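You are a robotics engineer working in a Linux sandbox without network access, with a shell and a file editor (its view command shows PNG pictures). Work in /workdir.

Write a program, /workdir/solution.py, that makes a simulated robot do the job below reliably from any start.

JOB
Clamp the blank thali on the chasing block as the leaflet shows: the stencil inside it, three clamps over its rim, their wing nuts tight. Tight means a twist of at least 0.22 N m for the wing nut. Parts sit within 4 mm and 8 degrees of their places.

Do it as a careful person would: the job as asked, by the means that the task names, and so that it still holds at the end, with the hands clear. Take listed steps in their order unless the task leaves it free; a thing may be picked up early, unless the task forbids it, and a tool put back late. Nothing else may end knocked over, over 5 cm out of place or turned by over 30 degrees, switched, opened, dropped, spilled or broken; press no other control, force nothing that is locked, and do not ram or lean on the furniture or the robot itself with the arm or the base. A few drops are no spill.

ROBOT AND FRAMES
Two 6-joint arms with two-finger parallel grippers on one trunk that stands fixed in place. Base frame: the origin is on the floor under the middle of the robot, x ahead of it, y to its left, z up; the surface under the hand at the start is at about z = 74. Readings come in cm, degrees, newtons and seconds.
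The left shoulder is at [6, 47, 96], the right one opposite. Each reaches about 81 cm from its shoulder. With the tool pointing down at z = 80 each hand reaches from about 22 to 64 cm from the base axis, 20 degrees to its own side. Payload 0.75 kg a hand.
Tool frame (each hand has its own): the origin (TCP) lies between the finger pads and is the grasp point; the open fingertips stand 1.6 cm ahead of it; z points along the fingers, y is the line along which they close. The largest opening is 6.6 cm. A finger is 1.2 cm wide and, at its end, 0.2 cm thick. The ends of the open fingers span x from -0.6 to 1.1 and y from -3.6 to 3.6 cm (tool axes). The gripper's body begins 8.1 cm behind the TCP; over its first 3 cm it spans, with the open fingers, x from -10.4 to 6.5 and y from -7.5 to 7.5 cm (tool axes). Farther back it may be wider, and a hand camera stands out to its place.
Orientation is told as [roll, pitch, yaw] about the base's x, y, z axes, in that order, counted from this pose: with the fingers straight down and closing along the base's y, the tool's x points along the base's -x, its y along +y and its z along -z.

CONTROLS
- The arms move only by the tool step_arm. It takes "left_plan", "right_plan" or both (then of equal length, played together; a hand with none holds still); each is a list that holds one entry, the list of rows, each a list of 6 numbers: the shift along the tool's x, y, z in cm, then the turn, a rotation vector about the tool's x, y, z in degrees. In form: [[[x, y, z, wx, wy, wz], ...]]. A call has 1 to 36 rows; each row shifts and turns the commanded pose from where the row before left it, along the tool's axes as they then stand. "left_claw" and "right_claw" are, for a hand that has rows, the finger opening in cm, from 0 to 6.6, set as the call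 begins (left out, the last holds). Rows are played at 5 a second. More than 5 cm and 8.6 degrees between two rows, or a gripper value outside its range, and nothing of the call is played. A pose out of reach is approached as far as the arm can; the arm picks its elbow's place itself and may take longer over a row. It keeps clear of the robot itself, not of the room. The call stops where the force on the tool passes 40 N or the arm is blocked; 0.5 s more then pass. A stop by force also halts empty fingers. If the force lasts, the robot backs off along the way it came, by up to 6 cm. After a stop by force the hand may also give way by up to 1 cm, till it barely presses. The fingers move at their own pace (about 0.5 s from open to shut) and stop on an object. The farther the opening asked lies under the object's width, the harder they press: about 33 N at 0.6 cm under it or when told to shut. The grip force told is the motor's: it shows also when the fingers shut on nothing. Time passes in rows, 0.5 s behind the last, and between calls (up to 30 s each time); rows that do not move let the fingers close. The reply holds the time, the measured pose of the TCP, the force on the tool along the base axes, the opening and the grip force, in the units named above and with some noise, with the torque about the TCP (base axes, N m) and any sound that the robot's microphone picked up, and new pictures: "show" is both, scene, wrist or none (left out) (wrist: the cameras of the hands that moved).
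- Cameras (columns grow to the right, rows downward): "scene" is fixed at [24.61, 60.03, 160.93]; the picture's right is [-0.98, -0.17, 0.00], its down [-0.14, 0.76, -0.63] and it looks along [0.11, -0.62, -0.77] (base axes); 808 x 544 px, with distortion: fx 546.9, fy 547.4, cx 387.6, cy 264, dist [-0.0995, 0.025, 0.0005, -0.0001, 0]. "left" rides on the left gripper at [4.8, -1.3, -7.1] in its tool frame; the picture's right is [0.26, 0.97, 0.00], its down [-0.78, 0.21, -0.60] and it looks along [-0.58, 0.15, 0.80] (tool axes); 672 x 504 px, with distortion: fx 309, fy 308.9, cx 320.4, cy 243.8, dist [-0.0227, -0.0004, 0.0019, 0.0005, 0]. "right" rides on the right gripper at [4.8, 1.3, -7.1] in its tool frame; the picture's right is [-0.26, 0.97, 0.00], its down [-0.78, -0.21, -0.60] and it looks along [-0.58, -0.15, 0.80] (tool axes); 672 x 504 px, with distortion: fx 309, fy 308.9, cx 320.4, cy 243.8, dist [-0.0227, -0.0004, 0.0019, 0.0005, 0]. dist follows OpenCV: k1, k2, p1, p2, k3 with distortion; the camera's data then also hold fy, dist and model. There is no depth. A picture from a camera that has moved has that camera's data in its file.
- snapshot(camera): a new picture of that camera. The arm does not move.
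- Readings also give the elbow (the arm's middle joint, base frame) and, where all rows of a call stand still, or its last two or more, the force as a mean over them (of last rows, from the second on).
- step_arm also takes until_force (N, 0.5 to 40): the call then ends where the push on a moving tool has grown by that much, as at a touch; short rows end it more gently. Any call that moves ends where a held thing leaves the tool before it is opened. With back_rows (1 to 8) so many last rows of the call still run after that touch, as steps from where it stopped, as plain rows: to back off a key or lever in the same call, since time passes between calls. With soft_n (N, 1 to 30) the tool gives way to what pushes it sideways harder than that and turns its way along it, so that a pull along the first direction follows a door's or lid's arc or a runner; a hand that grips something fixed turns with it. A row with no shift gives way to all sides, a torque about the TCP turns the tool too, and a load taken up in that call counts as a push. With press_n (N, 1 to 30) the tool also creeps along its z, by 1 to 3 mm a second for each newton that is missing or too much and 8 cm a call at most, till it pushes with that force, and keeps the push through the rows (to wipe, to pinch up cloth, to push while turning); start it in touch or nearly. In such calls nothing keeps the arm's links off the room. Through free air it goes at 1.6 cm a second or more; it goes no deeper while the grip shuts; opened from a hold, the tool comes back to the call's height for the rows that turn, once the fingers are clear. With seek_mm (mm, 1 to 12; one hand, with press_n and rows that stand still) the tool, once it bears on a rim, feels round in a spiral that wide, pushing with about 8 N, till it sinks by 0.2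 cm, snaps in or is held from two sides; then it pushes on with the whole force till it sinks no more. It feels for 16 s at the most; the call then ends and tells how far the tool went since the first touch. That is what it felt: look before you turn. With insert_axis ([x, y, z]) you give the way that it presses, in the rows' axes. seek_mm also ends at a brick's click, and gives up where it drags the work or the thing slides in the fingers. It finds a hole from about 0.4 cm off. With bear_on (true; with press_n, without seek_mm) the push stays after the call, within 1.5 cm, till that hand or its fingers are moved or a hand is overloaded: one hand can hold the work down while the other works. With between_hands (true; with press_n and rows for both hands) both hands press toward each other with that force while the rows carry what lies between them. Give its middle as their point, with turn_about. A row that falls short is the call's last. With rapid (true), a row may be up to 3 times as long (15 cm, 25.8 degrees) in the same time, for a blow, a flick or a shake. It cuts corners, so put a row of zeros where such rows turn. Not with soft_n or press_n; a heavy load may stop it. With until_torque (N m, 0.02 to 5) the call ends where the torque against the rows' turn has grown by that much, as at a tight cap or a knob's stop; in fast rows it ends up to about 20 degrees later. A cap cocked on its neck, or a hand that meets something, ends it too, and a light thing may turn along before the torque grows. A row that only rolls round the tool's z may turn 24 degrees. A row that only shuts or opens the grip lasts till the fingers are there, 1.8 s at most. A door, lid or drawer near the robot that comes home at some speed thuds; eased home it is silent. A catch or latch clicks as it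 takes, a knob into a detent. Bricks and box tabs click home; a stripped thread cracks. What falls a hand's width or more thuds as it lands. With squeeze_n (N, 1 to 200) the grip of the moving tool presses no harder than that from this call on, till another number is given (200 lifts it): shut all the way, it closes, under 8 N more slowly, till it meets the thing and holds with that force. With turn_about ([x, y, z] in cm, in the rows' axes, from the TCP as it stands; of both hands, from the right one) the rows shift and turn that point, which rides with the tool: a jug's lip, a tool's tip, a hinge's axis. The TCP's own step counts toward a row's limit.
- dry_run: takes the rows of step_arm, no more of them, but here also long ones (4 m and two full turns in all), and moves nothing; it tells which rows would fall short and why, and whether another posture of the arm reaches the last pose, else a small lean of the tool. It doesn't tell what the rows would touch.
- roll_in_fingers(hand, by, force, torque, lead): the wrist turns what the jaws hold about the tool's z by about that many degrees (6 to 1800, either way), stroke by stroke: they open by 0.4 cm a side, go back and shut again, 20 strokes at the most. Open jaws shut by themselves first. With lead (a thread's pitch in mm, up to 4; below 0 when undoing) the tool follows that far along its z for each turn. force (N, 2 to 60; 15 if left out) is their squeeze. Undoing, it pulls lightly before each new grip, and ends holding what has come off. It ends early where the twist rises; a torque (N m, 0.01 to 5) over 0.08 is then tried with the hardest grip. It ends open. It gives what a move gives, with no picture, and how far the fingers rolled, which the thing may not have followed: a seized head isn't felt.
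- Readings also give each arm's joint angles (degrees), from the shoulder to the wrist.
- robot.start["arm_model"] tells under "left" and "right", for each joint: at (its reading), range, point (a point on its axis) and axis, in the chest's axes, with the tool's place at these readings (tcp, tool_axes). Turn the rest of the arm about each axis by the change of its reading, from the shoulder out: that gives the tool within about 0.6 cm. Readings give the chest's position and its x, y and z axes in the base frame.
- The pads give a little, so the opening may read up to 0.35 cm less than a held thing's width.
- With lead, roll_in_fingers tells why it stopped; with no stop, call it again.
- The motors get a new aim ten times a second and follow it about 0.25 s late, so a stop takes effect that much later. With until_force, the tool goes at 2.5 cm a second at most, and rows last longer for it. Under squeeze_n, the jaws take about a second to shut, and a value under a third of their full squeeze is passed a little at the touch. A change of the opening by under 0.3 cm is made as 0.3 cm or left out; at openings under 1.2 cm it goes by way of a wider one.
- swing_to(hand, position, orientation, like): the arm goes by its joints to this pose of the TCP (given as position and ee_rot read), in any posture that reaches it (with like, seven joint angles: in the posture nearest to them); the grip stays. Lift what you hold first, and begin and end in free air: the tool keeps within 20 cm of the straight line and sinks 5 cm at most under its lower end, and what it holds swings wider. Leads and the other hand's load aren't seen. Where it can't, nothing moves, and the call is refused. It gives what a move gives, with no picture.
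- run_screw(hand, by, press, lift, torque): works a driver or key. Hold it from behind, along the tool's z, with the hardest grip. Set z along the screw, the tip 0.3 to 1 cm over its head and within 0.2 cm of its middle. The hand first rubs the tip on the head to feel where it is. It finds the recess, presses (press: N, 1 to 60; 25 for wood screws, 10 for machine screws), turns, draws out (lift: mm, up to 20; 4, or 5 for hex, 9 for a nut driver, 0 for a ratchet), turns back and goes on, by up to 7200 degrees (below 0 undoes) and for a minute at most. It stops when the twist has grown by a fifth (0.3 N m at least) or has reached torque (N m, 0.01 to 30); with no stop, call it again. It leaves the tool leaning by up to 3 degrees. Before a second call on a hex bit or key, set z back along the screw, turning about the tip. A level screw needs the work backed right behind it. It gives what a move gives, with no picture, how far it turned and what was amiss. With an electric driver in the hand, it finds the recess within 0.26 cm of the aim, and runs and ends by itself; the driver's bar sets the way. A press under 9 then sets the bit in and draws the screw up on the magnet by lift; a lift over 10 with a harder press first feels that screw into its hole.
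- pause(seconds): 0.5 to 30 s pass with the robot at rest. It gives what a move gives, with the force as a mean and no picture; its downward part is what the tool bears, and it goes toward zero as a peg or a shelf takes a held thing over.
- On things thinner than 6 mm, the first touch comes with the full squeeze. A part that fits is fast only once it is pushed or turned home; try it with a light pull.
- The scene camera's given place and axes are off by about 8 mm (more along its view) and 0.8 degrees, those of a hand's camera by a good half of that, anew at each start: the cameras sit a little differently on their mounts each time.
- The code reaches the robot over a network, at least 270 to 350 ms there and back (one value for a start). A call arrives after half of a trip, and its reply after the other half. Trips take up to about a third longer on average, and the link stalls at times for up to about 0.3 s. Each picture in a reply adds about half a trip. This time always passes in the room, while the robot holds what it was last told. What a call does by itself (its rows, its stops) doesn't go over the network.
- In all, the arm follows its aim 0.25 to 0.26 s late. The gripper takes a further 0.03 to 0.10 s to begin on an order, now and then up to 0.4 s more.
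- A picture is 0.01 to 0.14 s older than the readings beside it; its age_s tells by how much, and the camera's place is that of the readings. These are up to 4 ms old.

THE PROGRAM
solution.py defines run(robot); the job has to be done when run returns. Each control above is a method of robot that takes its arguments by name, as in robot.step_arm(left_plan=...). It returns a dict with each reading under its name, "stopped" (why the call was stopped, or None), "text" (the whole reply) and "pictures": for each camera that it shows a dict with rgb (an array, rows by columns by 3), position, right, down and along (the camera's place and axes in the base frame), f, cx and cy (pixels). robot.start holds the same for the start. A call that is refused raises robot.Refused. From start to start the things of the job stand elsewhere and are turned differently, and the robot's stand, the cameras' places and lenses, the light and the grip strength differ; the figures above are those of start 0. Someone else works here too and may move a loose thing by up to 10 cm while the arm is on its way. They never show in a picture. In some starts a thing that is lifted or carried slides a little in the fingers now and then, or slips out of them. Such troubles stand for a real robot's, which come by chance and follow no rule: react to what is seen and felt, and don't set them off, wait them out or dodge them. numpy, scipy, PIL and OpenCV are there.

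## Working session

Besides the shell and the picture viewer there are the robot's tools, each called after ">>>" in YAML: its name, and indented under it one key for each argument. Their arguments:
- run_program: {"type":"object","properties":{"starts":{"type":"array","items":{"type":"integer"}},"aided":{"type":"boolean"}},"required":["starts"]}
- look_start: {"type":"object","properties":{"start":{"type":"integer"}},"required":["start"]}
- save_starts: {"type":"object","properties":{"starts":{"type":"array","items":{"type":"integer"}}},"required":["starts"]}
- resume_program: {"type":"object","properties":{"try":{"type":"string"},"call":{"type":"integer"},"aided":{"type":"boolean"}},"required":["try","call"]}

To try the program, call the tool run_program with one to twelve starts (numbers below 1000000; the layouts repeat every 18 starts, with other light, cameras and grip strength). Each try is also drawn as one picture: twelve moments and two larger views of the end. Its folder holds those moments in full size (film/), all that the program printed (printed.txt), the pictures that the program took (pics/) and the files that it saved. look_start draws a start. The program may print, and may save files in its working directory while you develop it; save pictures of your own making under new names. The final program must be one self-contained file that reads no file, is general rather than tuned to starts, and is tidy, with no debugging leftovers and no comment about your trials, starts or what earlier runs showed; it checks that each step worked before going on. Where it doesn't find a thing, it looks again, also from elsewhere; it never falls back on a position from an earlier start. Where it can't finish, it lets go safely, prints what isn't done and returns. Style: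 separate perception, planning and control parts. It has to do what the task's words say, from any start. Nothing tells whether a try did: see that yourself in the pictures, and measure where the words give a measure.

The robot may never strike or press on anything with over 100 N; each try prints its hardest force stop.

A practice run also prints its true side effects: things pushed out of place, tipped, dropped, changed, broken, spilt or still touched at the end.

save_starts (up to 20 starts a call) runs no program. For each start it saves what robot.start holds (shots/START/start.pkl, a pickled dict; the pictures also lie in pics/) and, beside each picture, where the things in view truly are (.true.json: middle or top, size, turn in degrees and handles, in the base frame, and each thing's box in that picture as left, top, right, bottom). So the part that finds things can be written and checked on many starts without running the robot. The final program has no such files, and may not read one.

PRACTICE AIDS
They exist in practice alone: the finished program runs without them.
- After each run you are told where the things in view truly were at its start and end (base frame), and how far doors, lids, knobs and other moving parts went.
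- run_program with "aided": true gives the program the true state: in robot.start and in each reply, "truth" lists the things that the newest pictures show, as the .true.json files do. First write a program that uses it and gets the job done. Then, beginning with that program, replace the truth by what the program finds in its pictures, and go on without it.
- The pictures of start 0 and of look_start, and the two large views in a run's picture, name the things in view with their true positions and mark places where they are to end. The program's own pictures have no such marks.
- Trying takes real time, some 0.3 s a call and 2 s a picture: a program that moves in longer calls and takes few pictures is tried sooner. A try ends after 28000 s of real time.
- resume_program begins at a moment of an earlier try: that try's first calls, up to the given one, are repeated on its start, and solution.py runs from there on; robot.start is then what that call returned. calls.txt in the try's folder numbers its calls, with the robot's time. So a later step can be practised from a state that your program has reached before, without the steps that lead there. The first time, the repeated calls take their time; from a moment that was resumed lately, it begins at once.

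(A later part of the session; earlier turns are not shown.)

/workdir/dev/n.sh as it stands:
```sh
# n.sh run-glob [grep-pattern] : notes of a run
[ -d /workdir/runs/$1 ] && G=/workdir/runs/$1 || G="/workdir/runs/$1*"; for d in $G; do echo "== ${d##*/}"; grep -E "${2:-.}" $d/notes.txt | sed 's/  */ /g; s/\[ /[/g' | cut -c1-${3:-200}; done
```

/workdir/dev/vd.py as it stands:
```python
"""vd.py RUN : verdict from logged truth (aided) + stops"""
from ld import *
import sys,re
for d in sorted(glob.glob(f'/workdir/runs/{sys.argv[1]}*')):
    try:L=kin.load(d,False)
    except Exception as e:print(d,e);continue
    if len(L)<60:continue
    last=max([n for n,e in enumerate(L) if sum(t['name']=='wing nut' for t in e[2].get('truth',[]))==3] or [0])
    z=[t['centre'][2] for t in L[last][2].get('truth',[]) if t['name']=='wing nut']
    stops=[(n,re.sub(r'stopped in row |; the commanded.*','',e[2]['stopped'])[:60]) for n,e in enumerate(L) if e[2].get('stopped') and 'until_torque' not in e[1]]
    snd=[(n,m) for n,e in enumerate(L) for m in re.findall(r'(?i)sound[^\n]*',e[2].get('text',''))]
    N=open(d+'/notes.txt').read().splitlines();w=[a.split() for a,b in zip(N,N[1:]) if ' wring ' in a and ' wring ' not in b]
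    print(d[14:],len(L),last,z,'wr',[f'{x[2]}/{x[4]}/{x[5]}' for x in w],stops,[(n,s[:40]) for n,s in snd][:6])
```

>>> run_program:
  starts: [114,115,116,118,119,120,121,123,124]
  aided: true

```text
start 114: the program ran to its end; ended at 1775 s after 686 calls; force stops 0; side effects: none; picture: runs/029_start114/film.png
truly, at the start (base frame, cm): chasing block middle [47.1, -0.4, 79.9], turned -90.0 degrees; blank brass thali middle [51.5, 27.2, 76.2], turned 2.0 degrees; leaf stencil middle [52.0, -33.7, 76.9], turned 96.0 degrees; step clamp middle [30.3, 4.4, 75.0], turned 121.0 degrees; step clamp middle [32.0, -36.3, 74.8], turned -38.0 degrees; step clamp middle [31.6, -22.2, 75.1], turned -125.0 degrees; wing nut middle [35.9, 37.8, 74.7], turned 171.0 degrees; wing nut middle [29.9, 13.2, 74.9], turned -25.0 degrees; wing nut middle [29.9, -8.0, 74.9], turned 111.0 degrees; chasing set board middle [46.6, -0.4, 76.2], turned -90.0 degrees
truly, at the end (base frame, cm): chasing block middle [47.4, -0.6, 79.9], turned -89.0 degrees; blank brass thali middle [47.5, -0.7, 81.0], turned -36.0 degrees; leaf stencil middle [47.6, -0.5, 82.0], turned -179.0 degrees; step clamp middle [57.7, -0.5, 81.3], turned 0.0 degrees; step clamp middle [42.2, 8.3, 81.3], turned 123.0 degrees; step clamp middle [42.3, -9.5, 81.3], turned -121.0 degrees; wing nut middle [57.7, -0.4, 84.1], turned 41.0 degrees; wing nut middle [42.3, -9.5, 84.1], turned -24.0 degrees; wing nut middle [42.1, 8.3, 84.1], turned 125.0 degrees
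686 END [] 154

start 115: the program ran to its end; ended at 3947 s after 1155 calls; force stops 3, the hardest at 40 N; side effects: none; picture: runs/029_start115/film.png
truly, at the start (base frame, cm): chasing block middle [39.4, -11.6, 79.9], turned -9.0 degrees; blank brass thali middle [46.1, 15.1, 76.2], turned -90.0 degrees; leaf stencil middle [50.1, -42.2, 76.9], turned 91.0 degrees; step clamp middle [24.8, -45.6, 74.6], turned -84.0 degrees; step clamp middle [24.8, -35.3, 75.0], turned 118.0 degrees; step clamp middle [37.1, -42.6, 75.8], turned -54.0 degrees; wing nut middle [33.3, 19.5, 76.0], turned 75.0 degrees; wing nut middle [25.6, 16.3, 75.0], turned 8.0 degrees; wing nut middle [30.8, 27.1, 74.8], turned 138.0 degrees; chasing set board middle [41.6, -10.4, 76.2], turned -90.0 degrees; chasing block leaflet middle [72.3, -7.9, 87.3], turned -89.0 degrees
truly, at the end (base frame, cm): chasing block middle [35.3, -12.0, 79.9], turned -15.0 degrees; blank brass thali middle [35.2, -11.9, 81.0], turned -143.0 degrees; leaf stencil middle [35.2, -12.1, 82.0], turned 135.0 degrees; step clamp middle [25.4, -14.8, 81.3], turned -168.0 degrees; step clamp middle [37.9, -2.1, 81.3], turned 76.0 degrees; step clamp middle [42.7, -19.2, 81.3], turned -48.0 degrees; wing nut middle [37.9, -2.0, 84.1], turned 106.0 degrees; wing nut middle [42.6, -19.2, 84.1], turned 6.0 degrees; wing nut middle [25.4, -14.8, 84.9], turned -21.0 degrees; chasing set board middle [41.6, -10.4, 76.2], turned -90.0 degrees
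1155 END ['1 wing nut not in place', 'the block not back in its place'] 574

start 116: the program ran to its end; ended at 4013 s after 1164 calls; force stops 0; side effects: none; picture: runs/029_start116/film.png
truly, at the start (base frame, cm): chasing block middle [51.4, -6.2, 79.9], turned -91.0 degrees; blank brass thali middle [55.6, 19.3, 76.2], turned -91.0 degrees; leaf stencil middle [56.4, -38.8, 76.9], turned 170.0 degrees; step clamp middle [49.4, -24.7, 75.8], turned -52.0 degrees; step clamp middle [35.1, -34.3, 75.2], turned -4.0 degrees; step clamp middle [32.6, -19.8, 75.0], turned 84.0 degrees; wing nut middle [34.7, 18.6, 75.0], turned -119.0 degrees; wing nut middle [33.7, 5.8, 74.8], turned 14.0 degrees; wing nut middle [41.3, 20.1, 75.9], turned 29.0 degrees; chasing set board middle [50.9, -6.2, 76.2], turned -91.0 degrees
truly, at the end (base frame, cm): chasing block middle [51.8, -6.2, 79.9], turned -91.0 degrees; blank brass thali middle [51.9, -6.2, 81.0], turned -145.0 degrees; leaf stencil middle [51.8, -6.2, 82.0], turned 179.0 degrees; step clamp middle [46.4, -14.9, 81.3], turned -123.0 degrees; step clamp middle [46.8, 2.9, 81.3], turned 117.0 degrees; step clamp middle [62.1, -6.5, 81.3], turned -2.0 degrees; wing nut middle [34.6, 18.3, 74.8], turned -122.0 degrees; wing nut middle [45.3, 10.7, 76.4], turned 1.0 degrees; wing nut middle [41.3, 20.1, 75.9], turned 29.0 degrees
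1164 END ['3 wing nut not in place'] 994

start 118: the program ran to its end; ended at 1905 s after 742 calls; force stops 0; side effects: none; picture: runs/029_start118/film.png
truly, at the start (base frame, cm): chasing block middle [42.1, -10.4, 79.9], turned -90.0 degrees; blank brass thali middle [50.4, 24.1, 76.2], turned -57.0 degrees; leaf stencil middle [51.6, -43.1, 76.9], turned 90.0 degrees; step clamp middle [30.8, -47.9, 75.0], turned -33.0 degrees; step clamp middle [27.8, -38.5, 75.8], turned -83.0 degrees; wing nut middle [24.4, 19.4, 74.7], turned -90.0 degrees; wing nut middle [34.9, 26.6, 75.0], turned 11.0 degrees; wing nut middle [33.7, 14.8, 76.0], turned -11.0 degrees; chasing set board middle [41.6, -10.4, 76.2], turned -90.0 degrees
truly, at the end (base frame, cm): chasing block middle [41.4, -10.3, 79.9], turned -93.0 degrees; blank brass thali middle [41.6, -10.3, 81.0], turned -110.0 degrees; leaf stencil middle [41.4, -10.3, 82.0], turned 117.0 degrees; step clamp middle [51.7, -10.8, 81.3], turned -2.0 degrees; step clamp middle [36.8, -1.2, 81.3], turned 120.0 degrees; step clamp middle [35.9, -19.0, 81.3], turned -123.0 degrees; wing nut middle [36.7, -1.2, 84.1], turned -111.0 degrees; wing nut middle [35.9, -19.0, 84.1], turned 0.0 degrees; wing nut middle [51.7, -10.8, 84.1], turned 29.0 degrees; chasing set board middle [41.6, -10.4, 76.2], turned -90.0 degrees
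742 END [] 145

start 119: the program ran to its end; ended at 2289 s after 959 calls; force stops 0; side effects: none; picture: runs/029_start119/film.png
truly, at the start (base frame, cm): chasing block middle [52.1, -5.4, 79.9], turned -90.0 degrees; blank brass thali middle [56.8, 29.9, 76.2], turned 39.0 degrees; leaf stencil middle [58.1, -34.3, 76.9], turned 83.0 degrees; step clamp middle [36.2, -23.0, 76.0], turned -170.0 degrees; step clamp middle [38.3, -30.2, 75.8], turned -86.0 degrees; step clamp middle [45.1, -44.7, 74.6], turned 109.0 degrees; wing nut middle [34.2, 30.7, 74.8], turned -60.0 degrees; wing nut middle [35.3, 24.1, 74.8], turned -93.0 degrees; wing nut middle [34.5, -1.8, 74.9], turned 31.0 degrees; chasing set board middle [51.6, -5.4, 76.2], turned -90.0 degrees
truly, at the end (base frame, cm): chasing block middle [51.4, -4.1, 79.9], turned -91.0 degrees; blank brass thali middle [51.5, -3.9, 81.0], turned -42.0 degrees; leaf stencil middle [51.6, -4.1, 82.0], turned 119.0 degrees; step clamp middle [46.4, 4.9, 81.3], turned 117.0 degrees; step clamp middle [61.7, -4.3, 81.3], turned 0.0 degrees; step clamp middle [46.1, -12.9, 81.3], turned -121.0 degrees; wing nut middle [61.7, -4.2, 84.1], turned -122.0 degrees; wing nut middle [46.4, 4.9, 84.1], turned 38.0 degrees; wing nut middle [46.1, -12.9, 84.1], turned -8.0 degrees
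959 END [] 145

start 120: the program ran to its end; ended at 2104 s after 841 calls; force stops 0; side effects: none; picture: runs/029_start120/film.png
truly, at the start (base frame, cm): chasing block middle [57.1, -0.4, 79.9], turned -90.0 degrees; blank brass thali middle [62.6, 28.8, 76.2], turned 79.0 degrees; leaf stencil middle [63.2, -34.4, 76.9], turned 166.0 degrees; step clamp middle [39.1, 0.8, 74.6], turned -67.0 degrees; step clamp middle [39.6, -27.5, 75.2], turned -18.0 degrees; step clamp middle [42.3, -37.0, 74.6], turned 146.0 degrees; wing nut middle [43.6, 31.6, 76.0], turned 134.0 degrees; wing nut middle [44.6, 24.2, 76.0], turned 27.0 degrees; wing nut middle [40.7, 16.7, 75.0], turned 61.0 degrees; chasing set board middle [56.6, -0.4, 76.2], turned -90.0 degrees
truly, at the end (base frame, cm): chasing block middle [55.2, -0.3, 79.9], turned -90.0 degrees; blank brass thali middle [55.2, -0.3, 81.0], turned 30.0 degrees; leaf stencil middle [55.4, -0.3, 82.0], turned 149.0 degrees; step clamp middle [50.2, 8.6, 81.3], turned 122.0 degrees; step clamp middle [50.1, -9.3, 81.3], turned -120.0 degrees; step clamp middle [65.5, -0.4, 81.3], turned 1.0 degrees; wing nut middle [65.5, -0.4, 84.1], turned -92.0 degrees; wing nut middle [50.1, 8.6, 84.1], turned -102.0 degrees; wing nut middle [50.0, -9.2, 84.1], turned 1.0 degrees
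841 END [] 130

start 121: the program ran to its end; ended at 1622 s after 671 calls; force stops 0; side effects: none; picture: runs/029_start121/film.png
truly, at the start (base frame, cm): chasing block middle [37.4, -3.9, 79.9], turned 179.0 degrees; blank brass thali middle [44.6, 32.0, 76.2], turned 18.0 degrees; leaf stencil middle [46.7, -28.6, 76.9], turned -90.0 degrees; step clamp middle [26.8, -21.1, 76.3], turned -164.0 degrees; step clamp middle [25.8, -33.0, 75.2], turned 41.0 degrees; step clamp middle [30.2, -40.7, 75.2], turned 116.0 degrees; wing nut middle [26.9, 33.2, 75.0], turned -86.0 degrees; wing nut middle [24.3, 20.5, 75.1], turned -90.0 degrees; wing nut middle [30.8, 15.6, 75.9], turned -145.0 degrees; chasing set board middle [40.7, -3.7, 76.2], turned -90.0 degrees
truly, at the end (base frame, cm): chasing block middle [37.7, -3.9, 79.9], turned -179.0 degrees; blank brass thali middle [37.9, -4.0, 81.0], turned -95.0 degrees; leaf stencil middle [37.8, -3.8, 82.0], turned -59.0 degrees; step clamp middle [28.8, 1.1, 81.3], turned 152.0 degrees; step clamp middle [46.6, 1.4, 81.3], turned 32.0 degrees; step clamp middle [37.9, -14.2, 81.3], turned -90.0 degrees; wing nut middle [37.9, -14.2, 84.1], turned -5.0 degrees; wing nut middle [28.7, 1.1, 84.1], turned -52.0 degrees; wing nut middle [46.6, 1.3, 84.1], turned 88.0 degrees
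671 END [] 110

start 123: the program ran to its end; ended at 1825 s after 755 calls; force stops 0; side effects: none; picture: runs/029_start123/film.png
truly, at the start (base frame, cm): chasing block middle [47.1, -0.4, 79.9], turned -90.0 degrees; blank brass thali middle [53.7, 31.4, 76.2], turned -177.0 degrees; leaf stencil middle [52.4, -25.4, 76.9], turned -90.0 degrees; step clamp middle [29.1, 1.7, 75.0], turned 108.0 degrees; step clamp middle [30.0, -9.9, 74.6], turned 100.0 degrees; step clamp middle [48.1, -37.9, 75.0], turned -151.0 degrees; wing nut middle [30.6, 33.5, 75.0], turned 78.0 degrees; wing nut middle [38.8, 28.9, 75.9], turned 14.0 degrees; wing nut middle [33.8, 17.3, 75.9], turned 127.0 degrees; chasing set board middle [46.6, -0.4, 76.2], turned -90.0 degrees
truly, at the end (base frame, cm): chasing block middle [47.6, -0.5, 79.9], turned -90.0 degrees; blank brass thali middle [47.8, -0.6, 81.0], turned 155.0 degrees; leaf stencil middle [47.8, -0.5, 82.0], turned -90.0 degrees; step clamp middle [42.6, 8.4, 81.3], turned 121.0 degrees; step clamp middle [42.4, -9.4, 81.3], turned -120.0 degrees; step clamp middle [58.0, -0.6, 81.3], turned -3.0 degrees; wing nut middle [42.4, -9.4, 84.1], turned 3.0 degrees; wing nut middle [42.5, 8.4, 84.1], turned -65.0 degrees; wing nut middle [57.9, -0.6, 84.1], turned -60.0 degrees
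755 END [] 114

start 124: the program ran to its end; ended at 2102 s after 802 calls; force stops 0; side effects: none; picture: runs/029_start124/film.png
truly, at the start (base frame, cm): chasing block middle [45.8, -0.2, 79.9], turned -91.0 degrees; blank brass thali middle [50.1, 25.2, 76.2], turned -91.0 degrees; leaf stencil middle [55.3, -33.6, 76.9], turned -175.0 degrees; step clamp middle [41.6, -17.4, 75.8], turned 23.0 degrees; step clamp middle [41.4, -30.8, 75.8], turned -11.0 degrees; step clamp middle [32.5, -33.7, 76.8], turned -89.0 degrees; wing nut middle [43.4, 37.5, 74.9], turned 71.0 degrees; wing nut middle [34.6, 18.1, 76.0], turned -90.0 degrees; wing nut middle [28.3, 16.4, 74.8], turned -112.0 degrees; chasing set board middle [45.3, -0.2, 76.2], turned -91.0 degrees
truly, at the end (base frame, cm): chasing block middle [46.2, -0.2, 79.9], turned -89.0 degrees; blank brass thali middle [46.2, -0.3, 81.0], turned -122.0 degrees; leaf stencil middle [46.2, -0.3, 82.0], turned -149.0 degrees; step clamp middle [56.6, -0.1, 81.3], turned 1.0 degrees; step clamp middle [40.9, 8.6, 81.3], turned 123.0 degrees; step clamp middle [41.2, -9.2, 81.3], turned -120.0 degrees; wing nut middle [56.5, -0.1, 84.1], turned 20.0 degrees; wing nut middle [40.9, 8.6, 84.1], turned -68.0 degrees; wing nut middle [41.2, -9.2, 84.1], turned 35.0 degrees
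802 END [] 191
```

```bash
cd /workdir/dev && sh n.sh 029_start116 'PLAN|TROUBLE|REST|SEAT|FORK|STROKE' 175 | sed -n '8,50p'
```

```text
127 PLAN clamp right 2.49 seated True move [0.06 0.05 45.02] at [35.23 -34.81 75.23] 41.90 width 2.00 shown 0.71 leans 0.10 41.91
127 STROKE [0.06 0.05 -0.05 0. 0. 45.02] [0.06 0.05 -0.05 0. 0. 45.02] [np.float64(32.0), np.float64(16.0)]
146 PLAN clamp right 1.25 seated True move [0. 0. 0.] at [35.23 -34.81 75.23] 41.90 width 2.00 shown 0.71 leans 0.10 41.91
174 SEAT clamp 0.76 [0.05 -0.04 -0.06 -0.95 -0.58 1.18]
174 PLAN clamp right 3.79 seated True move [0.13 0.42 -61.43] at [32.99 -20.22 75. ] 91.47 width 5.30 shown 0.77 leans 36.00 55.47
174 STROKE [0.13 0.42 -0.04 0. 0. -61.43] [0.13 0.42 -0.04 0. 0. -61.43] [np.float64(32.0), np.float64(16.0)]
194 PLAN clamp right 2.65 seated True move [0. 0. 0.] at [32.99 -20.22 75. ] 91.47 width 5.30 shown 0.77 leans 36.00 55.47
218 SEAT clamp 0.78 [-0.07 0.05 -0.06 0.97 0.05 -0.11]
218 PLAN wing nut left 9.16 seated False move [0. 0. 0.] at [34.21 5.21 74.81] 94.96 width 1.07 shown 0.82 leans 23.19 50.48
226 REST 4.85
234 PLAN wing nut right 3.48 seated True move [-4.17 -1.25 -43.79] at [45.8 9.03 76.38] 0.82 width 1.07 shown 0.75 leans 37.33 38.13
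234 STROKE [-4.17 -1.25 -0.04 0. 0. -43.79] [-4.17 -1.25 -0.04 0. 0. -43.79] [np.float64(40.0), np.float64(24.0)]
251 PLAN wing nut left 9.25 seated False move [0. 0. 0.] at [45.8 9.03 76.38] 0.82 width 1.07 shown 0.73 leans 25.01 25.01
259 REST 6.63
267 PLAN wing nut left 7.63 seated False move [0. 0. 0.] at [47.32 24.19 76.39] 0.65 width 4.20 shown 0.84 leans 0.24 0.24
272 REST 3.61
279 PLAN wing nut left 12.61 seated False move [0. 0. 0.] at [45.92 10.04 76.39] 0.89 width 4.20 shown 0.84 leans 0.89 0.00
287 REST 6.58
294 PLAN wing nut left 11.61 seated False move [0. 0. 0.] at [47.49 24.04 76.39] 0.56 width 4.20 shown 0.84 leans 0.89 0.89
300 REST 3.58
310 PLAN wing nut left 16.61 seated False move [0. 0. 0.] at [45.99 9.76 76.37] 0.17 width 4.20 shown 0.84 leans 0.09 0.09
316 REST 6.60
326 PLAN wing nut left 15.62 seated False move [0. 0. 0.] at [47.36 24.01 76.39] 0.63 width 4.20 shown 0.82 leans 0.74 0.23
331 REST 3.58
338 PLAN wing nut left 20.61 seated False move [0. 0. 0.] at [45.98 9.97 76.38] 0.80 width 4.20 shown 0.84 leans 0.88 0.11
344 REST 6.59
354 PLAN wing nut left 19.62 seated False move [0. 0. 0.] at [47.34 24.07 76.38] 0.12 width 4.20 shown 0.82 leans 0.00 0.00
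361 REST 3.58
368 PLAN wing nut left 24.61 seated False move [0. 0. 0.] at [45.74 10.27 76.38] 0.66 width 4.20 shown 0.84 leans 0.18 0.18
374 REST 6.58
381 PLAN wing nut left 23.62 seated False move [0. 0. 0.] at [47.36 24.11 76.39] 0.41 width 4.20 shown 0.82 leans 0.37 0.37
387 REST 3.58
394 PLAN wing nut left 28.61 seated False move [0. 0. 0.] at [45.77 10.22 76.38] 0.58 width 4.20 shown 0.84 leans 0.40 0.40
399 REST 6.59
409 PLAN wing nut left 27.61 seated False move [0. 0. 0.] at [47.27 24.08 76.39] 0.59 width 4.20 shown 0.84 leans 0.81 0.97
415 REST 3.58
422 PLAN wing nut left 32.61 seated False move [0. 0. 0.] at [45.92 10.05 76.38] 0.38 width 4.20 shown 0.84 leans 0.05 0.05
428 REST 6.59
435 PLAN wing nut left 31.61 seated False move [0. 0. 0.] at [47.24 23.93 76.39] 0.46 width 4.20 shown 0.84 leans 0.76 0.58
441 REST 3.58
448 PLAN wing nut left 36.61 seated False move [0. 0. 0.] at [45.79 10.14 76.38] 0.60 width 4.20 shown 0.84 leans 0.46 0.46
455 REST 6.59
462 PLAN wing nut left 35.61 seated False move [0. 0. 0.] at [47.15 24.06 76.38] 0.14 width 4.20 shown 0.84 leans 0.03 0.12
```

```bash
cd /workdir/dev && sh n.sh 029_start115 'PLAN|TROUBLE|REST|SEAT|FORK|STROKE|stroke' 150 | sed -n '10,75p'; python3 vd.py 029 | cut -c1-420
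```

```text
156 PLAN clamp right 8.28 seated False move [0. -0. 0.] at [25.03 -35.04 75.28] 89.45 width 5.30 shown 0.71 leans 11.90 11.90
162 REST 7.61
172 PLAN clamp right 3.87 seated True move [0.05 0.04 -59.99] at [48.39 -42.22 76.38] 90.76 width 5.30 shown 0.85 leans 48.40 42.36
172 STROKE [0.05 0.04 0.02 0. 0. -59.99] [0.05 0.04 0.02 0. 0. -59.99] [np.float64(32.0), np.float64(0.0)]
189 stroke [0.21 0.32 0. 0. 0. -0.51] [0.39 -0.02 0. 0. 0. -60.51]
189 PLAN clamp right 2.52 seated True move [0. 0. 0.] at [48.39 -42.22 76.38] 90.76 width 5.30 shown 0.83 leans 54.40 36.36
211 SEAT clamp 0.75 [0.09 -0.06 -0.1 0.12 -0.11 0.5 ]
211 PLAN wing nut left 3.18 seated True move [0. 0. 0.] at [32.84 19.84 76.38] 94.68 width 1.07 shown 0.75 leans 46.69 50.94
239 SEAT wing nut 0.83 [0.03 -0.03 0.13 -0.08 0.37 -0.06]
239 FORK right [-0. 0. -0.] 6.00
361 PLAN wing nut left 4.91 seated True move [-0.33 -0.35 60.75] at [30.28 27.51 75.13] 99.48 width 1.07 shown 0.75 leans 42.15 60.83
361 STROKE [-0.18 -0.19 0.02 0. 0. 32.71] [-0.33 -0.35 0.04 0. 0. 60.75] [np.float64(24.0), np.float64(0.0)]
381 stroke [0.47 0. -0.02 0. 0. -1.66] [0.64 -0.27 -0.03 0. 0. -29.7 ]
381 STROKE [-0.34 -0.04 0.02 0. 0. 14.85] [-0.69 -0.08 0.03 0. 0. 29.7 ] [np.float64(32.0), np.float64(0.0)]
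403 stroke [1.04 0.55 -0.02 0. 0. -3.34] [1.47 0.13 -0.04 0. 0. -18.19]
403 STROKE [-1.36 -0.58 0.04 0. 0. 18.19] [-1.36 -0.58 0.04 0. 0. 18.19] [np.float64(48.0), np.float64(0.0)]
422 stroke [-0.37 -0.23 -0.03 0. 0. 3.34] [-0.37 -0.23 -0.03 0. 0. 3.34]
422 PLAN wing nut left 4.98 seated True move [0. 0. -0.] at [30.28 27.51 75.13] 99.48 width 1.07 shown 0.75 leans 42.15 60.83
459 SEAT wing nut 0.40 [0.26 -0.3 -0.35 -7.96 0.83 -20.16]
459 TROUBLE Trouble('the wing nut does not sit on its seat')
502 PLAN wing nut right 6.92 seated True move [-0. 0. 0.] at [25.22 16.7 75.36] 86.00 width 1.07 shown 0.41 leans 42.17 45.09
522 SEAT wing nut 0.87 [0.06 0.02 0.02 0.2 -0.15 0.25]
522 FORK right [0. -0. 0.] 0.00
663 PLAN wing nut right 0.15 seated True move [0. 0. 0.] at [47.32 -16.98 84.24] 0.42 width 4.20 shown 0.84 leans 0.19 0.28
670 TROUBLE Trouble('stopped on the way: stopped in row 4 (right hand): the force on the tool passed its limit at 40 N (the readings are from after th
720 TROUBLE Trouble('no wing nut within reach')
762 TROUBLE Trouble('no wing nut within reach')
805 TROUBLE Trouble('no wing nut within reach')
847 TROUBLE Trouble('no wing nut within reach')
884 PLAN wing nut right 0.13 seated True move [-0. -0. 0.] at [43.05 -18.26 84.36] 0.61 width 4.20 shown 0.84 leans 0.71 0.76
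891 TROUBLE Trouble('the wing nut has slipped')
934 TROUBLE Trouble('no wing nut within reach')
976 TROUBLE Trouble('no wing nut within reach')
1018 TROUBLE Trouble('no wing nut within reach')
1060 TROUBLE Trouble('no wing nut within reach')
1102 TROUBLE Trouble('no wing nut within reach')
1148 TROUBLE Trouble('no wing nut within reach')
029_start114 687 686 [84.1, 84.1, 84.1] wr ['36/1.62/0.62', '32/1.69/0.61', '32/1.66/0.64'] [(245, '3 (left hand): the held thing left the tool')] []
029_start115 1156 1155 [84.1, 84.1, 84.9] wr ['50/1.65/0.65', '34/1.68/0.64'] [(417, '5 (left hand): the force on the tool passed its limit at 40 '), (418, '3 (left hand): the force on the tool passed its limit at 40 '), (670, '4 (right hand): the force on the tool passed its limit at 40'), (672, '4 (right hand): the held thing left the tool'), (891, '6 (right hand): the held thing left the tool')] []
029_start116 1165 1164 [74.8, 76.4, 75.9] wr [] [] []
029_start118 743 742 [84.1, 84.1, 84.1] wr ['38/1.75/0.62', '30/1.58/0.62', '38/1.62/0.66'] [(258, '6 (right hand): the held thing left the tool'), (589, '6 (left hand): the held thing left the tool')] []
029_start119 960 959 [84.1, 84.1, 84.1] wr ['36/0.73/0.06', '32/1.67/0.60', '34/1.67/0.63', '38/1.68/0.62'] [(195, '11 (left hand): the held thing left the tool'), (331, '4 (left hand): the held thing left the tool'), (424, '5 (left hand): the held thing left the tool'), (441, '7 (right hand): the held thing left the tool')] []
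029_start120 842 841 [84.1, 84.1, 84.1] wr ['44/1.56/0.66', '52/1.69/0.61', '50/1.65/0.61'] [] []
029_start121 672 671 [84.1, 84.1, 84.1] wr ['28/1.69/0.68', '42/1.62/0.63', '38/1.66/0.61'] [] []
029_start123 756 755 [84.1, 84.1, 84.1] wr ['38/1.64/0.60', '34/1.72/0.60', '50/1.79/0.66'] [] []
029_start124 803 802 [84.1, 84.1, 84.1] wr ['42/1.71/0.60', '48/1.65/0.60', '42/1.65/0.62'] [] []
```

```bash
cd /workdir && wc -l src/*.py && ls && cat src/g_tasks.py
```

```text
    22 src/a_head.py
   119 src/b_geometry.py
   384 src/c_models.py
   251 src/d_perception.py
   344 src/e_finding.py
   110 src/f_planning.py
   336 src/g_tasks.py
   186 src/h_control.py
   538 src/i_job.py
  2290 total
build.py
dev
pics
runs
shots
solution.py
src
start0
view
# ======================================================================================
# Planning: grasps, seats, and strokes that turn the block or a nut
# ======================================================================================

STANDOFF, HANDLE_GAP, HANDLE_REACH = 5., 3.2, 66.
FORK_GAP, FORK_PLAY, FORK_END, FORK_LIFT = 3., 55, 125, 2.5


def lean_of(tools):
    return 180 - tilt(tools)


def withdrawn(tools, distance):
    """Tool poses moved as nearly upward as they can without the fingers crossing what is between them."""
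    across = tools[..., :3, 1]
    return frame(np.eye(3), distance * unit(UP - across * across[..., 2:])) @ tools


def pad_margin(points):
    """How far inside the pads' outline points lie, seen along the line on which the fingers close."""
    back = FINGER_TIP - points[..., 2]
    return np.minimum(back, .484 + .2 * back - np.abs(points[..., 0] - FINGER_MIDDLE))


def hooks(shape, grips, tools, openings):
    """Whether the open fingers would catch on the part as they come to these poses, or leave them."""
    points = finger_balls(openings, (0, .6, 1.2, 2)) * (1, 1, 1, 0)
    return np.min([clearance([(shape, np.eye(4))], inv(tools @ grips) @ withdrawn(tools, distance), points)
                   for distance in (.6, 1.2, 1.8, 2.4)], 0) < -.1


@dataclass
class Grasps:
    """Candidates: the part's pose in the tool's frame, its width there, the opening, the share of it
    that the camera sees, and the cost."""
    grips: np.ndarray
    widths: np.ndarray
    openings: np.ndarray
    shown: np.ndarray
    costs: np.ndarray

    @classmethod
    def of(cls, load):
        return cls(load.pose, load.width, load.opening, load.shown, 0.)[None]

    def __getitem__(self, i):
        return Grasps(*(np.asarray(values)[i] for values in vars(self).values()))


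def pinch_grasps(arm, part, pinch, things):
    """The grasps of one pinch that the arm can reach, raised as far as the ground demands."""
    pairs = apply(part.pose, np.array(pinch.pairs, float))
    across = pairs[:, 1] - pairs[:, 0]
    k, pitch, lean, flip, slide, depth, spare = grid(range(len(pairs)), np.arange(0, 360, 6), pinch.leans, (0, 180),
                                                     pinch.slides, pinch.depths, pinch.spares)
    tools = (frame(swing(np.eye(3)[1], across)[:, :3, :3], pairs.mean(1))[k] @ rot('y', pitch) @ rot('x', lean)
             @ rot('z', flip) @ shift(slide - FINGER_MIDDLE, 0, depth - FINGER_TIP))
    costs = pinch.flaw + (lean / 24) ** 2 + .8 * (spare < 1) + (lean_of(tools) / 65) ** 2
    costs += strain(arm, tools) + strain(arm, withdrawn(tools, STANDOFF))
    keep = np.isfinite(costs) & (lean_of(tools) < 58)
    pairs, tools, costs, widths = pairs[k][keep], tools[keep], costs[keep], norm(across, axis=1)[k][keep]
    openings = np.minimum(OPEN, widths + spare[keep])
    tips = np.concatenate([finger_balls(gap, (0,)) for gap in (widths, openings)], 1)
    for _ in range(5):
        tools = shift(z=np.clip(.1 - clearance(things, tools, tips), 0, .25)) @ tools
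    costs += ((.36 / np.clip(pad_margin(apply(inv(tools), pairs)), .07, .6)) ** 2 - .36).sum(-1)
    points = apply(inv(tools) @ part.pose, part.kind.shape.points)
    back = FINGER_TIP - points[..., 2]
    beyond = np.abs(points[..., 1]) - widths[:, None] / 2 - .1 * back
    swept = (beyond > .2) & (beyond < (openings - widths)[:, None] / 2 + finger_thickness(back) + .3)
    costs += crowding(-np.where(swept, pad_margin(points), -1).max(1), .3)
    shown = np.maximum(arm.share_shown(points[:, ::5], norm(across, axis=1).mean()), not part.kind.small)
    grasps = Grasps(inv(tools) @ part.pose, widths, openings, shown, costs + (1 - shown) ** 2)[np.isfinite(costs)]
    tools = part.pose @ inv(grasps.grips)
    room = clearance(things, shift(z=.25) @ tools, hand_balls(arm.side, grasps.openings))
    grasps.costs += 2 * crowding(room - .08, .27) + 9 * hooks(part.kind.shape, grasps.grips, tools, grasps.openings)
    return grasps


def likeness_to(failures, poses):
    """A cost for poses that are like those of earlier, failed tries."""
    changes = [untwist(inv(failed) @ poses) for failed in failures if len(poses)]
    return sum(1.5 * np.maximum(1 - norm(x[:, :3], axis=1) / 4 - norm(x[:, 3:], axis=1) / 50, 0) for x in changes)


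def grasps_of(arm, part, things, failures):
    """All grasps of a part; failures are tool poses in the part's frame."""
    found = [vars(pinch_grasps(arm, part, pinch, things)).values() for pinch in part.kind.pinches]
    grasps = Grasps(*map(np.concatenate, zip(*found)))
    grasps = grasps[np.isfinite(grasps.costs)]
    grasps.costs += likeness_to(failures, inv(grasps.grips))
    return grasps


@dataclass
class Transfer:
    """A part's way from where it lies to its seat, or to a handier rest if it has no seat yet."""
    cost: float = np.inf
    arm: object = None
    part: Part = None
    grasp: Grasps = None
    target: np.ndarray = None
    stance: np.ndarray = None
    seated: bool = False
    stud: int = None


def cheapest_release(arm, part, grasps, targets, extras, stances, scene, height, steepest):
    """The best grasp and target. Each target is in the block's frame, with the block in its stance."""
    holds = inv(grasps.grips)
    i, j = np.nonzero(arccos(-holds[:, :3, 2] @ targets[:, 2, :3].T) < steepest)
    likely = np.argsort(grasps.costs[i] + extras[j])[:80000]
    i, j = i[likely], j[likely]
    tools = (stances @ targets)[j] @ holds[i]
    costs = grasps.costs[i] + extras[j] + strain(arm, shift(z=height) @ tools)
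    costs += strain(arm, tools, inverse(arm.side, part.pose @ holds)[i], 1 / 400)

    def penalty(some):
        balls = hand_balls(arm.side, grasps.openings[i[some]])
        unmoved = scene.block @ targets[j[some]] @ holds[i[some]]
        room = np.minimum(clearance(scene.bounds() + scene.table(part), tools[some], balls),
                          clearance(scene.work(part), unmoved, balls))
        hooked = hooks(part.kind.shape, grasps.grips[i[some]], tools[some], grasps.openings[i[some]])
        return 1.5 * crowding(np.where(hooked, 0, room - .05), .5)

    choice, cost = cheapest(costs, penalty)
    return (None, 0, cost) if choice is None else (grasps[i[choice]], j[choice], cost)


def stances_of(scene, turns, reach=0.):
    """Poses for the block: its present one, then its own place turned, and drawn aside where there is room."""
    turn, x, y = grid(turns, *([np.array([0, -.5, -1]) * reach, np.array([0, -.7, .7]) * reach] if reach else [0, 0]))
    stances = shift(x, y) @ scene.home @ rot('z', turn)
    things = [apply(scene.board, BOARD.points[BOARD.points[:, 2] > .5])]
    things += [apply(p.pose, p.kind.shape.vertices) for p in scene.loose]
    room = norm(spot(stances)[:, None, :2] - np.concatenate(things)[:, :2], axis=-1).min(1)
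    return np.r_[[scene.block], stances[(room > BLOCK_RADIUS + 1) | (np.hypot(x, y) == 0)]]


def way_length(start, stances):
    way = untwist(inv(start) @ stances)
    return np.abs(way[..., 5]) / 200 + norm(way[..., :2], axis=-1) / 15


def moving_cost(scene, stances):
    there = way_length(scene.block, stances)
    return .9 * (there > 1e-3) + there + way_length(scene.home, stances) / 2


def return_cost(scene, stances, stud):
    """How hard it is to bring the block home from these stances by the two other studs."""
    way = np.array([scene.home @ twist(share * untwist(inv(scene.home) @ stances)) for share in np.linspace(0, 1, 5)])
    handles = spot(way[:, :, None] @ np.delete(STUDS, stud, 0))
    left, right = (np.maximum(norm((handles - place)[..., :2], axis=-1) - HANDLE_REACH, 0)
                   for place in SHOULDER.values())
    return ((left ** 2 + right[..., ::-1] ** 2).min(-1)).max(0) / 8


def last_stance(arms, scene):
    """Where to leave the block, close to its own place, before two nuts leave it without handles."""
    stances = stances_of(scene, span(15, 5), 2.)
    costs = sum(fork_costs(arms, stances, stud).min((0, 2)) for stud in scene.free_studs(NUTS))
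    costs += moving_cost(scene, stances) + 25 * way_length(scene.home, stances) ** 2
    costs[0] += np.inf if scene.astray else -1
    return stances[costs.argmin()]


def seat_choices(arms, scene, kind):
    """The studs, the block's stances and their costs for the next part. The first nut goes on the stud
    that is hardest to reach, while the other two can still serve as handles."""
    studs = np.array(scene.free_studs(kind))
    if kind is NUTS and len(studs) == 3:
        stud = max(studs, key=lambda k: min(norm(spot(scene.home @ STUDS[k]) - place) for place in SHOULDER.values()))
        stances, costs = fork_choices(arms, scene, stud)
        costs = costs.min((0, 2))
        some = np.argsort(costs)[:16]
        return np.full(len(some), stud), stances[some], costs[some]
    stances = stances_of(scene, span(180, 15)) if kind is CLAMPS else np.array([scene.block])
    if kind is NUTS and len(studs) == 2:
        stances = np.array([last_stance(arms, scene)])
    i, j = grid(range(len(studs)), range(len(stances)))
    return studs[i], stances[j], moving_cost(scene, stances)[j]


def plan_mount(arm, part, grasps, scene, studs, stances, extras):
    """The best way to seat a part, on one of these studs with the block in the matching stance."""
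    kind = part.kind
    eye = spot(inv(grasps.grips) @ arm.mount) - spot(inv(grasps.grips), (0, 0, 1))
    awkward = (lean_of(inv(grasps.grips)) / 60) ** 2 + (np.maximum(arccos(unit(eye)[:, 2]) - 45, 0) / 25) ** 2
    blind = (2.2 * (1 - grasps.shown)) ** 4
    grasps = replace(grasps, costs=grasps.costs + awkward + blind)[np.abs(grasps.grips[:, 1, 2]) < .5]
    k, seats = map(np.array, zip(*[(k, seat) for k, stud in enumerate(studs) for seat in kind.seats(stud)]))
    grasp, j, cost = cheapest_release(arm, part, grasps, seats, extras[k], stances[k], scene, kind.entry, 100)
    return Transfer(cost, arm, part, grasp, seats[j], stances[k[j]], True, studs[k[j]])


def free_spots(arm, part, scene):
    """Two empty patches of the felt: one where this arm has room to lean, and one that the other arm reaches too."""
    x, y = grid(span(11, 1), span(31, 1))
    places = apply(scene.board, np.c_[x, y, 0 * x])
    rack = Shape().solid(corners(*RACK, (0, RACK_HEIGHT)))
    things = scene.bounds() + scene.work() + scene.table(part)[2:] + [(rack, scene.board), (BLOCK, scene.home)]
    room = clearance(things, shift(*places.T), np.array([(0, 0, .5, part.kind.radius + 1.5)]))
    pegs = np.hypot(x + 10, np.maximum(14 - y, 0)) < 4
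    own, other = (norm((places - SHOULDER[arm.side] * (1, sign, 1))[:, :2], axis=1) for sign in (1, -1))
    costs = 3 * crowding(room + 9, 14) + 9 * pegs + ((own - 41) / 12) ** 2 + (36 / places[:, 0]) ** 2
    return places[[costs.argmin(), (costs + 3 * crowding(room, 3) + (np.maximum(other - 64, 0) / 2) ** 2).argmin()]]


def plan_rest(arm, part, grasps, scene):
    """The best way to lay a part down so that it is easier to seat: upright and within reach of both hands,
    or else on its side with its top facing outward, across the arm's reach."""
    kind, ups = part.kind, unit(np.array([*part.kind.rests, part.pose[2, :3]]))
    k, wobble, turn, shared = grid(range(len(ups)), span(kind.wobble, 8), np.arange(0, 360, 15), (0, 1))
    places = free_spots(arm, part, scene)[shared]
    poses = rot('z', turn) @ swing(ups, UP)[k] @ rot('x', wobble * (k == 0))
    poses = shift(*places.T) @ shift(z=.1 - apply(poses, kind.shape.vertices)[..., 2].min(1)) @ poses
    facing = np.abs(wrap(bearing(poses[:, :2, 2]) - bearing(SHOULDER[arm.side] - places) + 80 * arm.outward))
    idle = norm((places - part.middle)[:, :2], axis=1) < 4
    upright = 3 * (1 - shared) + 9 * idle if tilt(part.pose) < 50 else 1 - shared
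    sideways = 2 + 9 * shared + (tilt(poses) / 80) ** 4 + facing / 30
    extras = 3.5 + (wobble / 24) ** 2 + np.where(tilt(poses) < 50, upright, sideways)
    targets = inv(scene.block) @ poses
    grasp, j, cost = cheapest_release(arm, part, grasps, targets, extras, scene.block, scene, STANDOFF, 55)
    return Transfer(cost, arm, part, grasp, targets[j], scene.block)


def plan_transfer(arms, kind, scene, failures, rests):
    """The cheapest next move for any loose part of this kind, by either hand."""
    plans = [Transfer()]
    studs, stances, extras = seat_choices(arms, scene, kind)
    for part in [part for part in scene.loose if part.kind is kind]:
        for arm in arms:
            grasps = grasps_of(arm, part, scene.bounds() + scene.solids(part), failures)
            if len(grasps.costs):
                plans.append(plan_mount(arm, part, grasps, scene, studs, stances, extras - extras.min()))
                if plans[-1].cost > 3.5 + grasps.costs.min():
                    plans.append(plan_rest(arm, part, grasps, scene))
                    plans[-1].cost += rests
    return min(plans, key=lambda plan: plan.cost)


def square_to(tools, wings):
    """The tools rolled the least way that lets the fingers straddle wings of this direction."""
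    return tools @ rot('z', wrap(bearing(np.einsum('...ji,j->...i', tools[..., :3, :3], wings)), 180))


def rolled_to(arm, tool, angle):
    return tool @ rot('z', angle - inverse(arm.side, tool)[5])


def handle_holds(stud):
    """Ways to hold the block by a stud's top, as tool poses in the block's frame, and their costs."""
    heading, lean, flip = grid(np.arange(0, 360, 15), np.arange(0, 51, 8), (0, 180))
    tools = STUDS[stud] @ shift(z=STUD_TOP - .6) @ rot('z', heading) @ rot('y', lean) @ DOWN @ rot('z', flip)
    return tools @ shift(-FINGER_MIDDLE, 0, .5 - FINGER_TIP), (lean / 45) ** 2


def plan_stroke(arms, scene, goal, failures):
    """How far toward the goal both hands can carry the block in one go, and how they hold it (in its frame).
    The fingers close across the line between the two studs, so that the pads push rather than rub."""
    way = untwist(inv(scene.block) @ goal)
    shares = np.linspace(0, 1, int(abs(way[5]) / 5) + 2)[:25]
    blocks = scene.block @ twist(shares[:, None] * way)
    gains = np.where((shares * abs(way[5]) > 14) | (shares == 1), .05 * abs(way[5]) * shares + (shares == 1), -np.inf)

    def options(arm, stud, other):
        holds, costs = handle_holds(stud)
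        tools = blocks[:, None] @ holds
        rub = holds[:, :3, 1] @ unit(spot(STUDS[other]) - spot(STUDS[stud]))
        stretch = np.maximum(68 - inverse(arm.side, tools)[..., 2], 0) / 18
        room = clearance(scene.bounds() + scene.solids()[1:], tools[0], hand_balls(arm.side, HANDLE_GAP))
        costs = costs + 4 * rub ** 2 + crowding(room + .3, .5) + likeness_to(failures, holds)
        costs = costs + strain(arm, tools) + strain(arm, withdrawn(tools, STANDOFF)) + stretch ** 2
        return holds, np.maximum.accumulate(costs)

    def partner(hold, others, costs):
        balls = hand_balls(arms[1].side, OPEN)
        return cheapest(costs, lambda some: crowding(clearance([(HAND, hold)], others[some], balls) - 1, 3))

    hands = [(options(arms[0], a, b), options(arms[1], b, a)) for a, b in permutations(scene.free_studs(NUTS), 2)]
    totals = np.array([left[1].min(1) + right[1].min(1) - gains for left, right in hands]).ravel()
    for choice in np.argsort(totals)[:np.isfinite(totals).sum()]:
        ((holds, costs), (others, other_costs)), n = hands[choice // len(shares)], choice % len(shares)
        pairs = [(*partner(holds[i], others, other_costs[n] + costs[n, i]), i) for i in np.argsort(costs[n])[:8]]
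        j, total, i = min(pairs, key=lambda pair: pair[1])
        if total < totals[choice] + gains[n] + 2:
            return blocks[n], [holds[i], others[j]]
    raise Trouble('the hands cannot move the block')


FORK_LEANS, FORK_HEADINGS = grid(np.arange(0, 25, 2), np.arange(0, 360, 20))
FORK_ATTITUDES = rot('z', FORK_HEADINGS) @ rot('y', FORK_LEANS) @ DOWN


def fork_tools(nut, attitude):
    """The tool's pose with the fingers on both sides of the wings of a nut in this pose."""
    return frame(np.eye(3), spot(nut) + 1.45 * UP) @ attitude @ shift(z=.5 - FINGER_TIP)


def fork_costs(arms, stances, stud):
    """The cost of running a nut down, for each arm, stance of the block and attitude of the tool."""
    tools = fork_tools((stances @ STUDS[stud] @ shift(z=CLAMP_TOP))[:, None], FORK_ATTITUDES)
    costs = []
    for arm in arms:
        unrolled = forward(arm.side, inverse(arm.side, tools) * (1, 1, 1, 1, 1, 0))
        costs.append(strain(arm, unrolled) + strain(arm, shift(z=STANDOFF) @ unrolled))
    return np.array(costs) + (FORK_LEANS / 9) ** 2


def fork_choices(arms, scene, stud):
    """The stances in which this stud's nut may be run down, and the costs with the block's moves counted in."""
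    if any(nut.stud != stud for nut in scene.on_block(NUTS)):
        return np.array([scene.block]), fork_costs(arms, np.array([scene.block]), stud)
    stances = stances_of(scene, span(108, 12), 4.)
    moves = moving_cost(scene, stances) + return_cost(scene, stances, stud)
    return stances, fork_costs(arms, stances, stud) + moves[:, None]


def plan_fork(arms, scene, nut):
    """Which hand runs a nut down, the block's stance for that, and the tool's attitude."""
    stances, costs = fork_choices(arms, scene, nut.stud)
    costs[:, 1:] += 1.5

    def hemmed(index):
        hand, i, k = np.unravel_index(index, costs.shape)
        tool = fork_tools(stances[i] @ STUDS[nut.stud] @ shift(z=CLAMP_TOP), FORK_ATTITUDES[k])
        sweep = rolled_to(arms[hand], tool, span(FORK_END, 25))
        things = scene.bounds() + [(p.kind.shape, stances[i] @ p.pose) for p in scene.mounted if p is not nut]
        return crowding(clearance(things, sweep, hand_balls(arms[hand].side, FORK_GAP)[8:]).min() + .2, .6)

    choice, _ = cheapest(costs.ravel(), lambda some: np.array([hemmed(index) for index in some]), 10)
    if choice is None:
        raise Trouble('no hand can turn that nut')
    hand, i, k = np.unravel_index(choice, costs.shape)
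    return arms[hand], stances[i], FORK_ATTITUDES[k]
```

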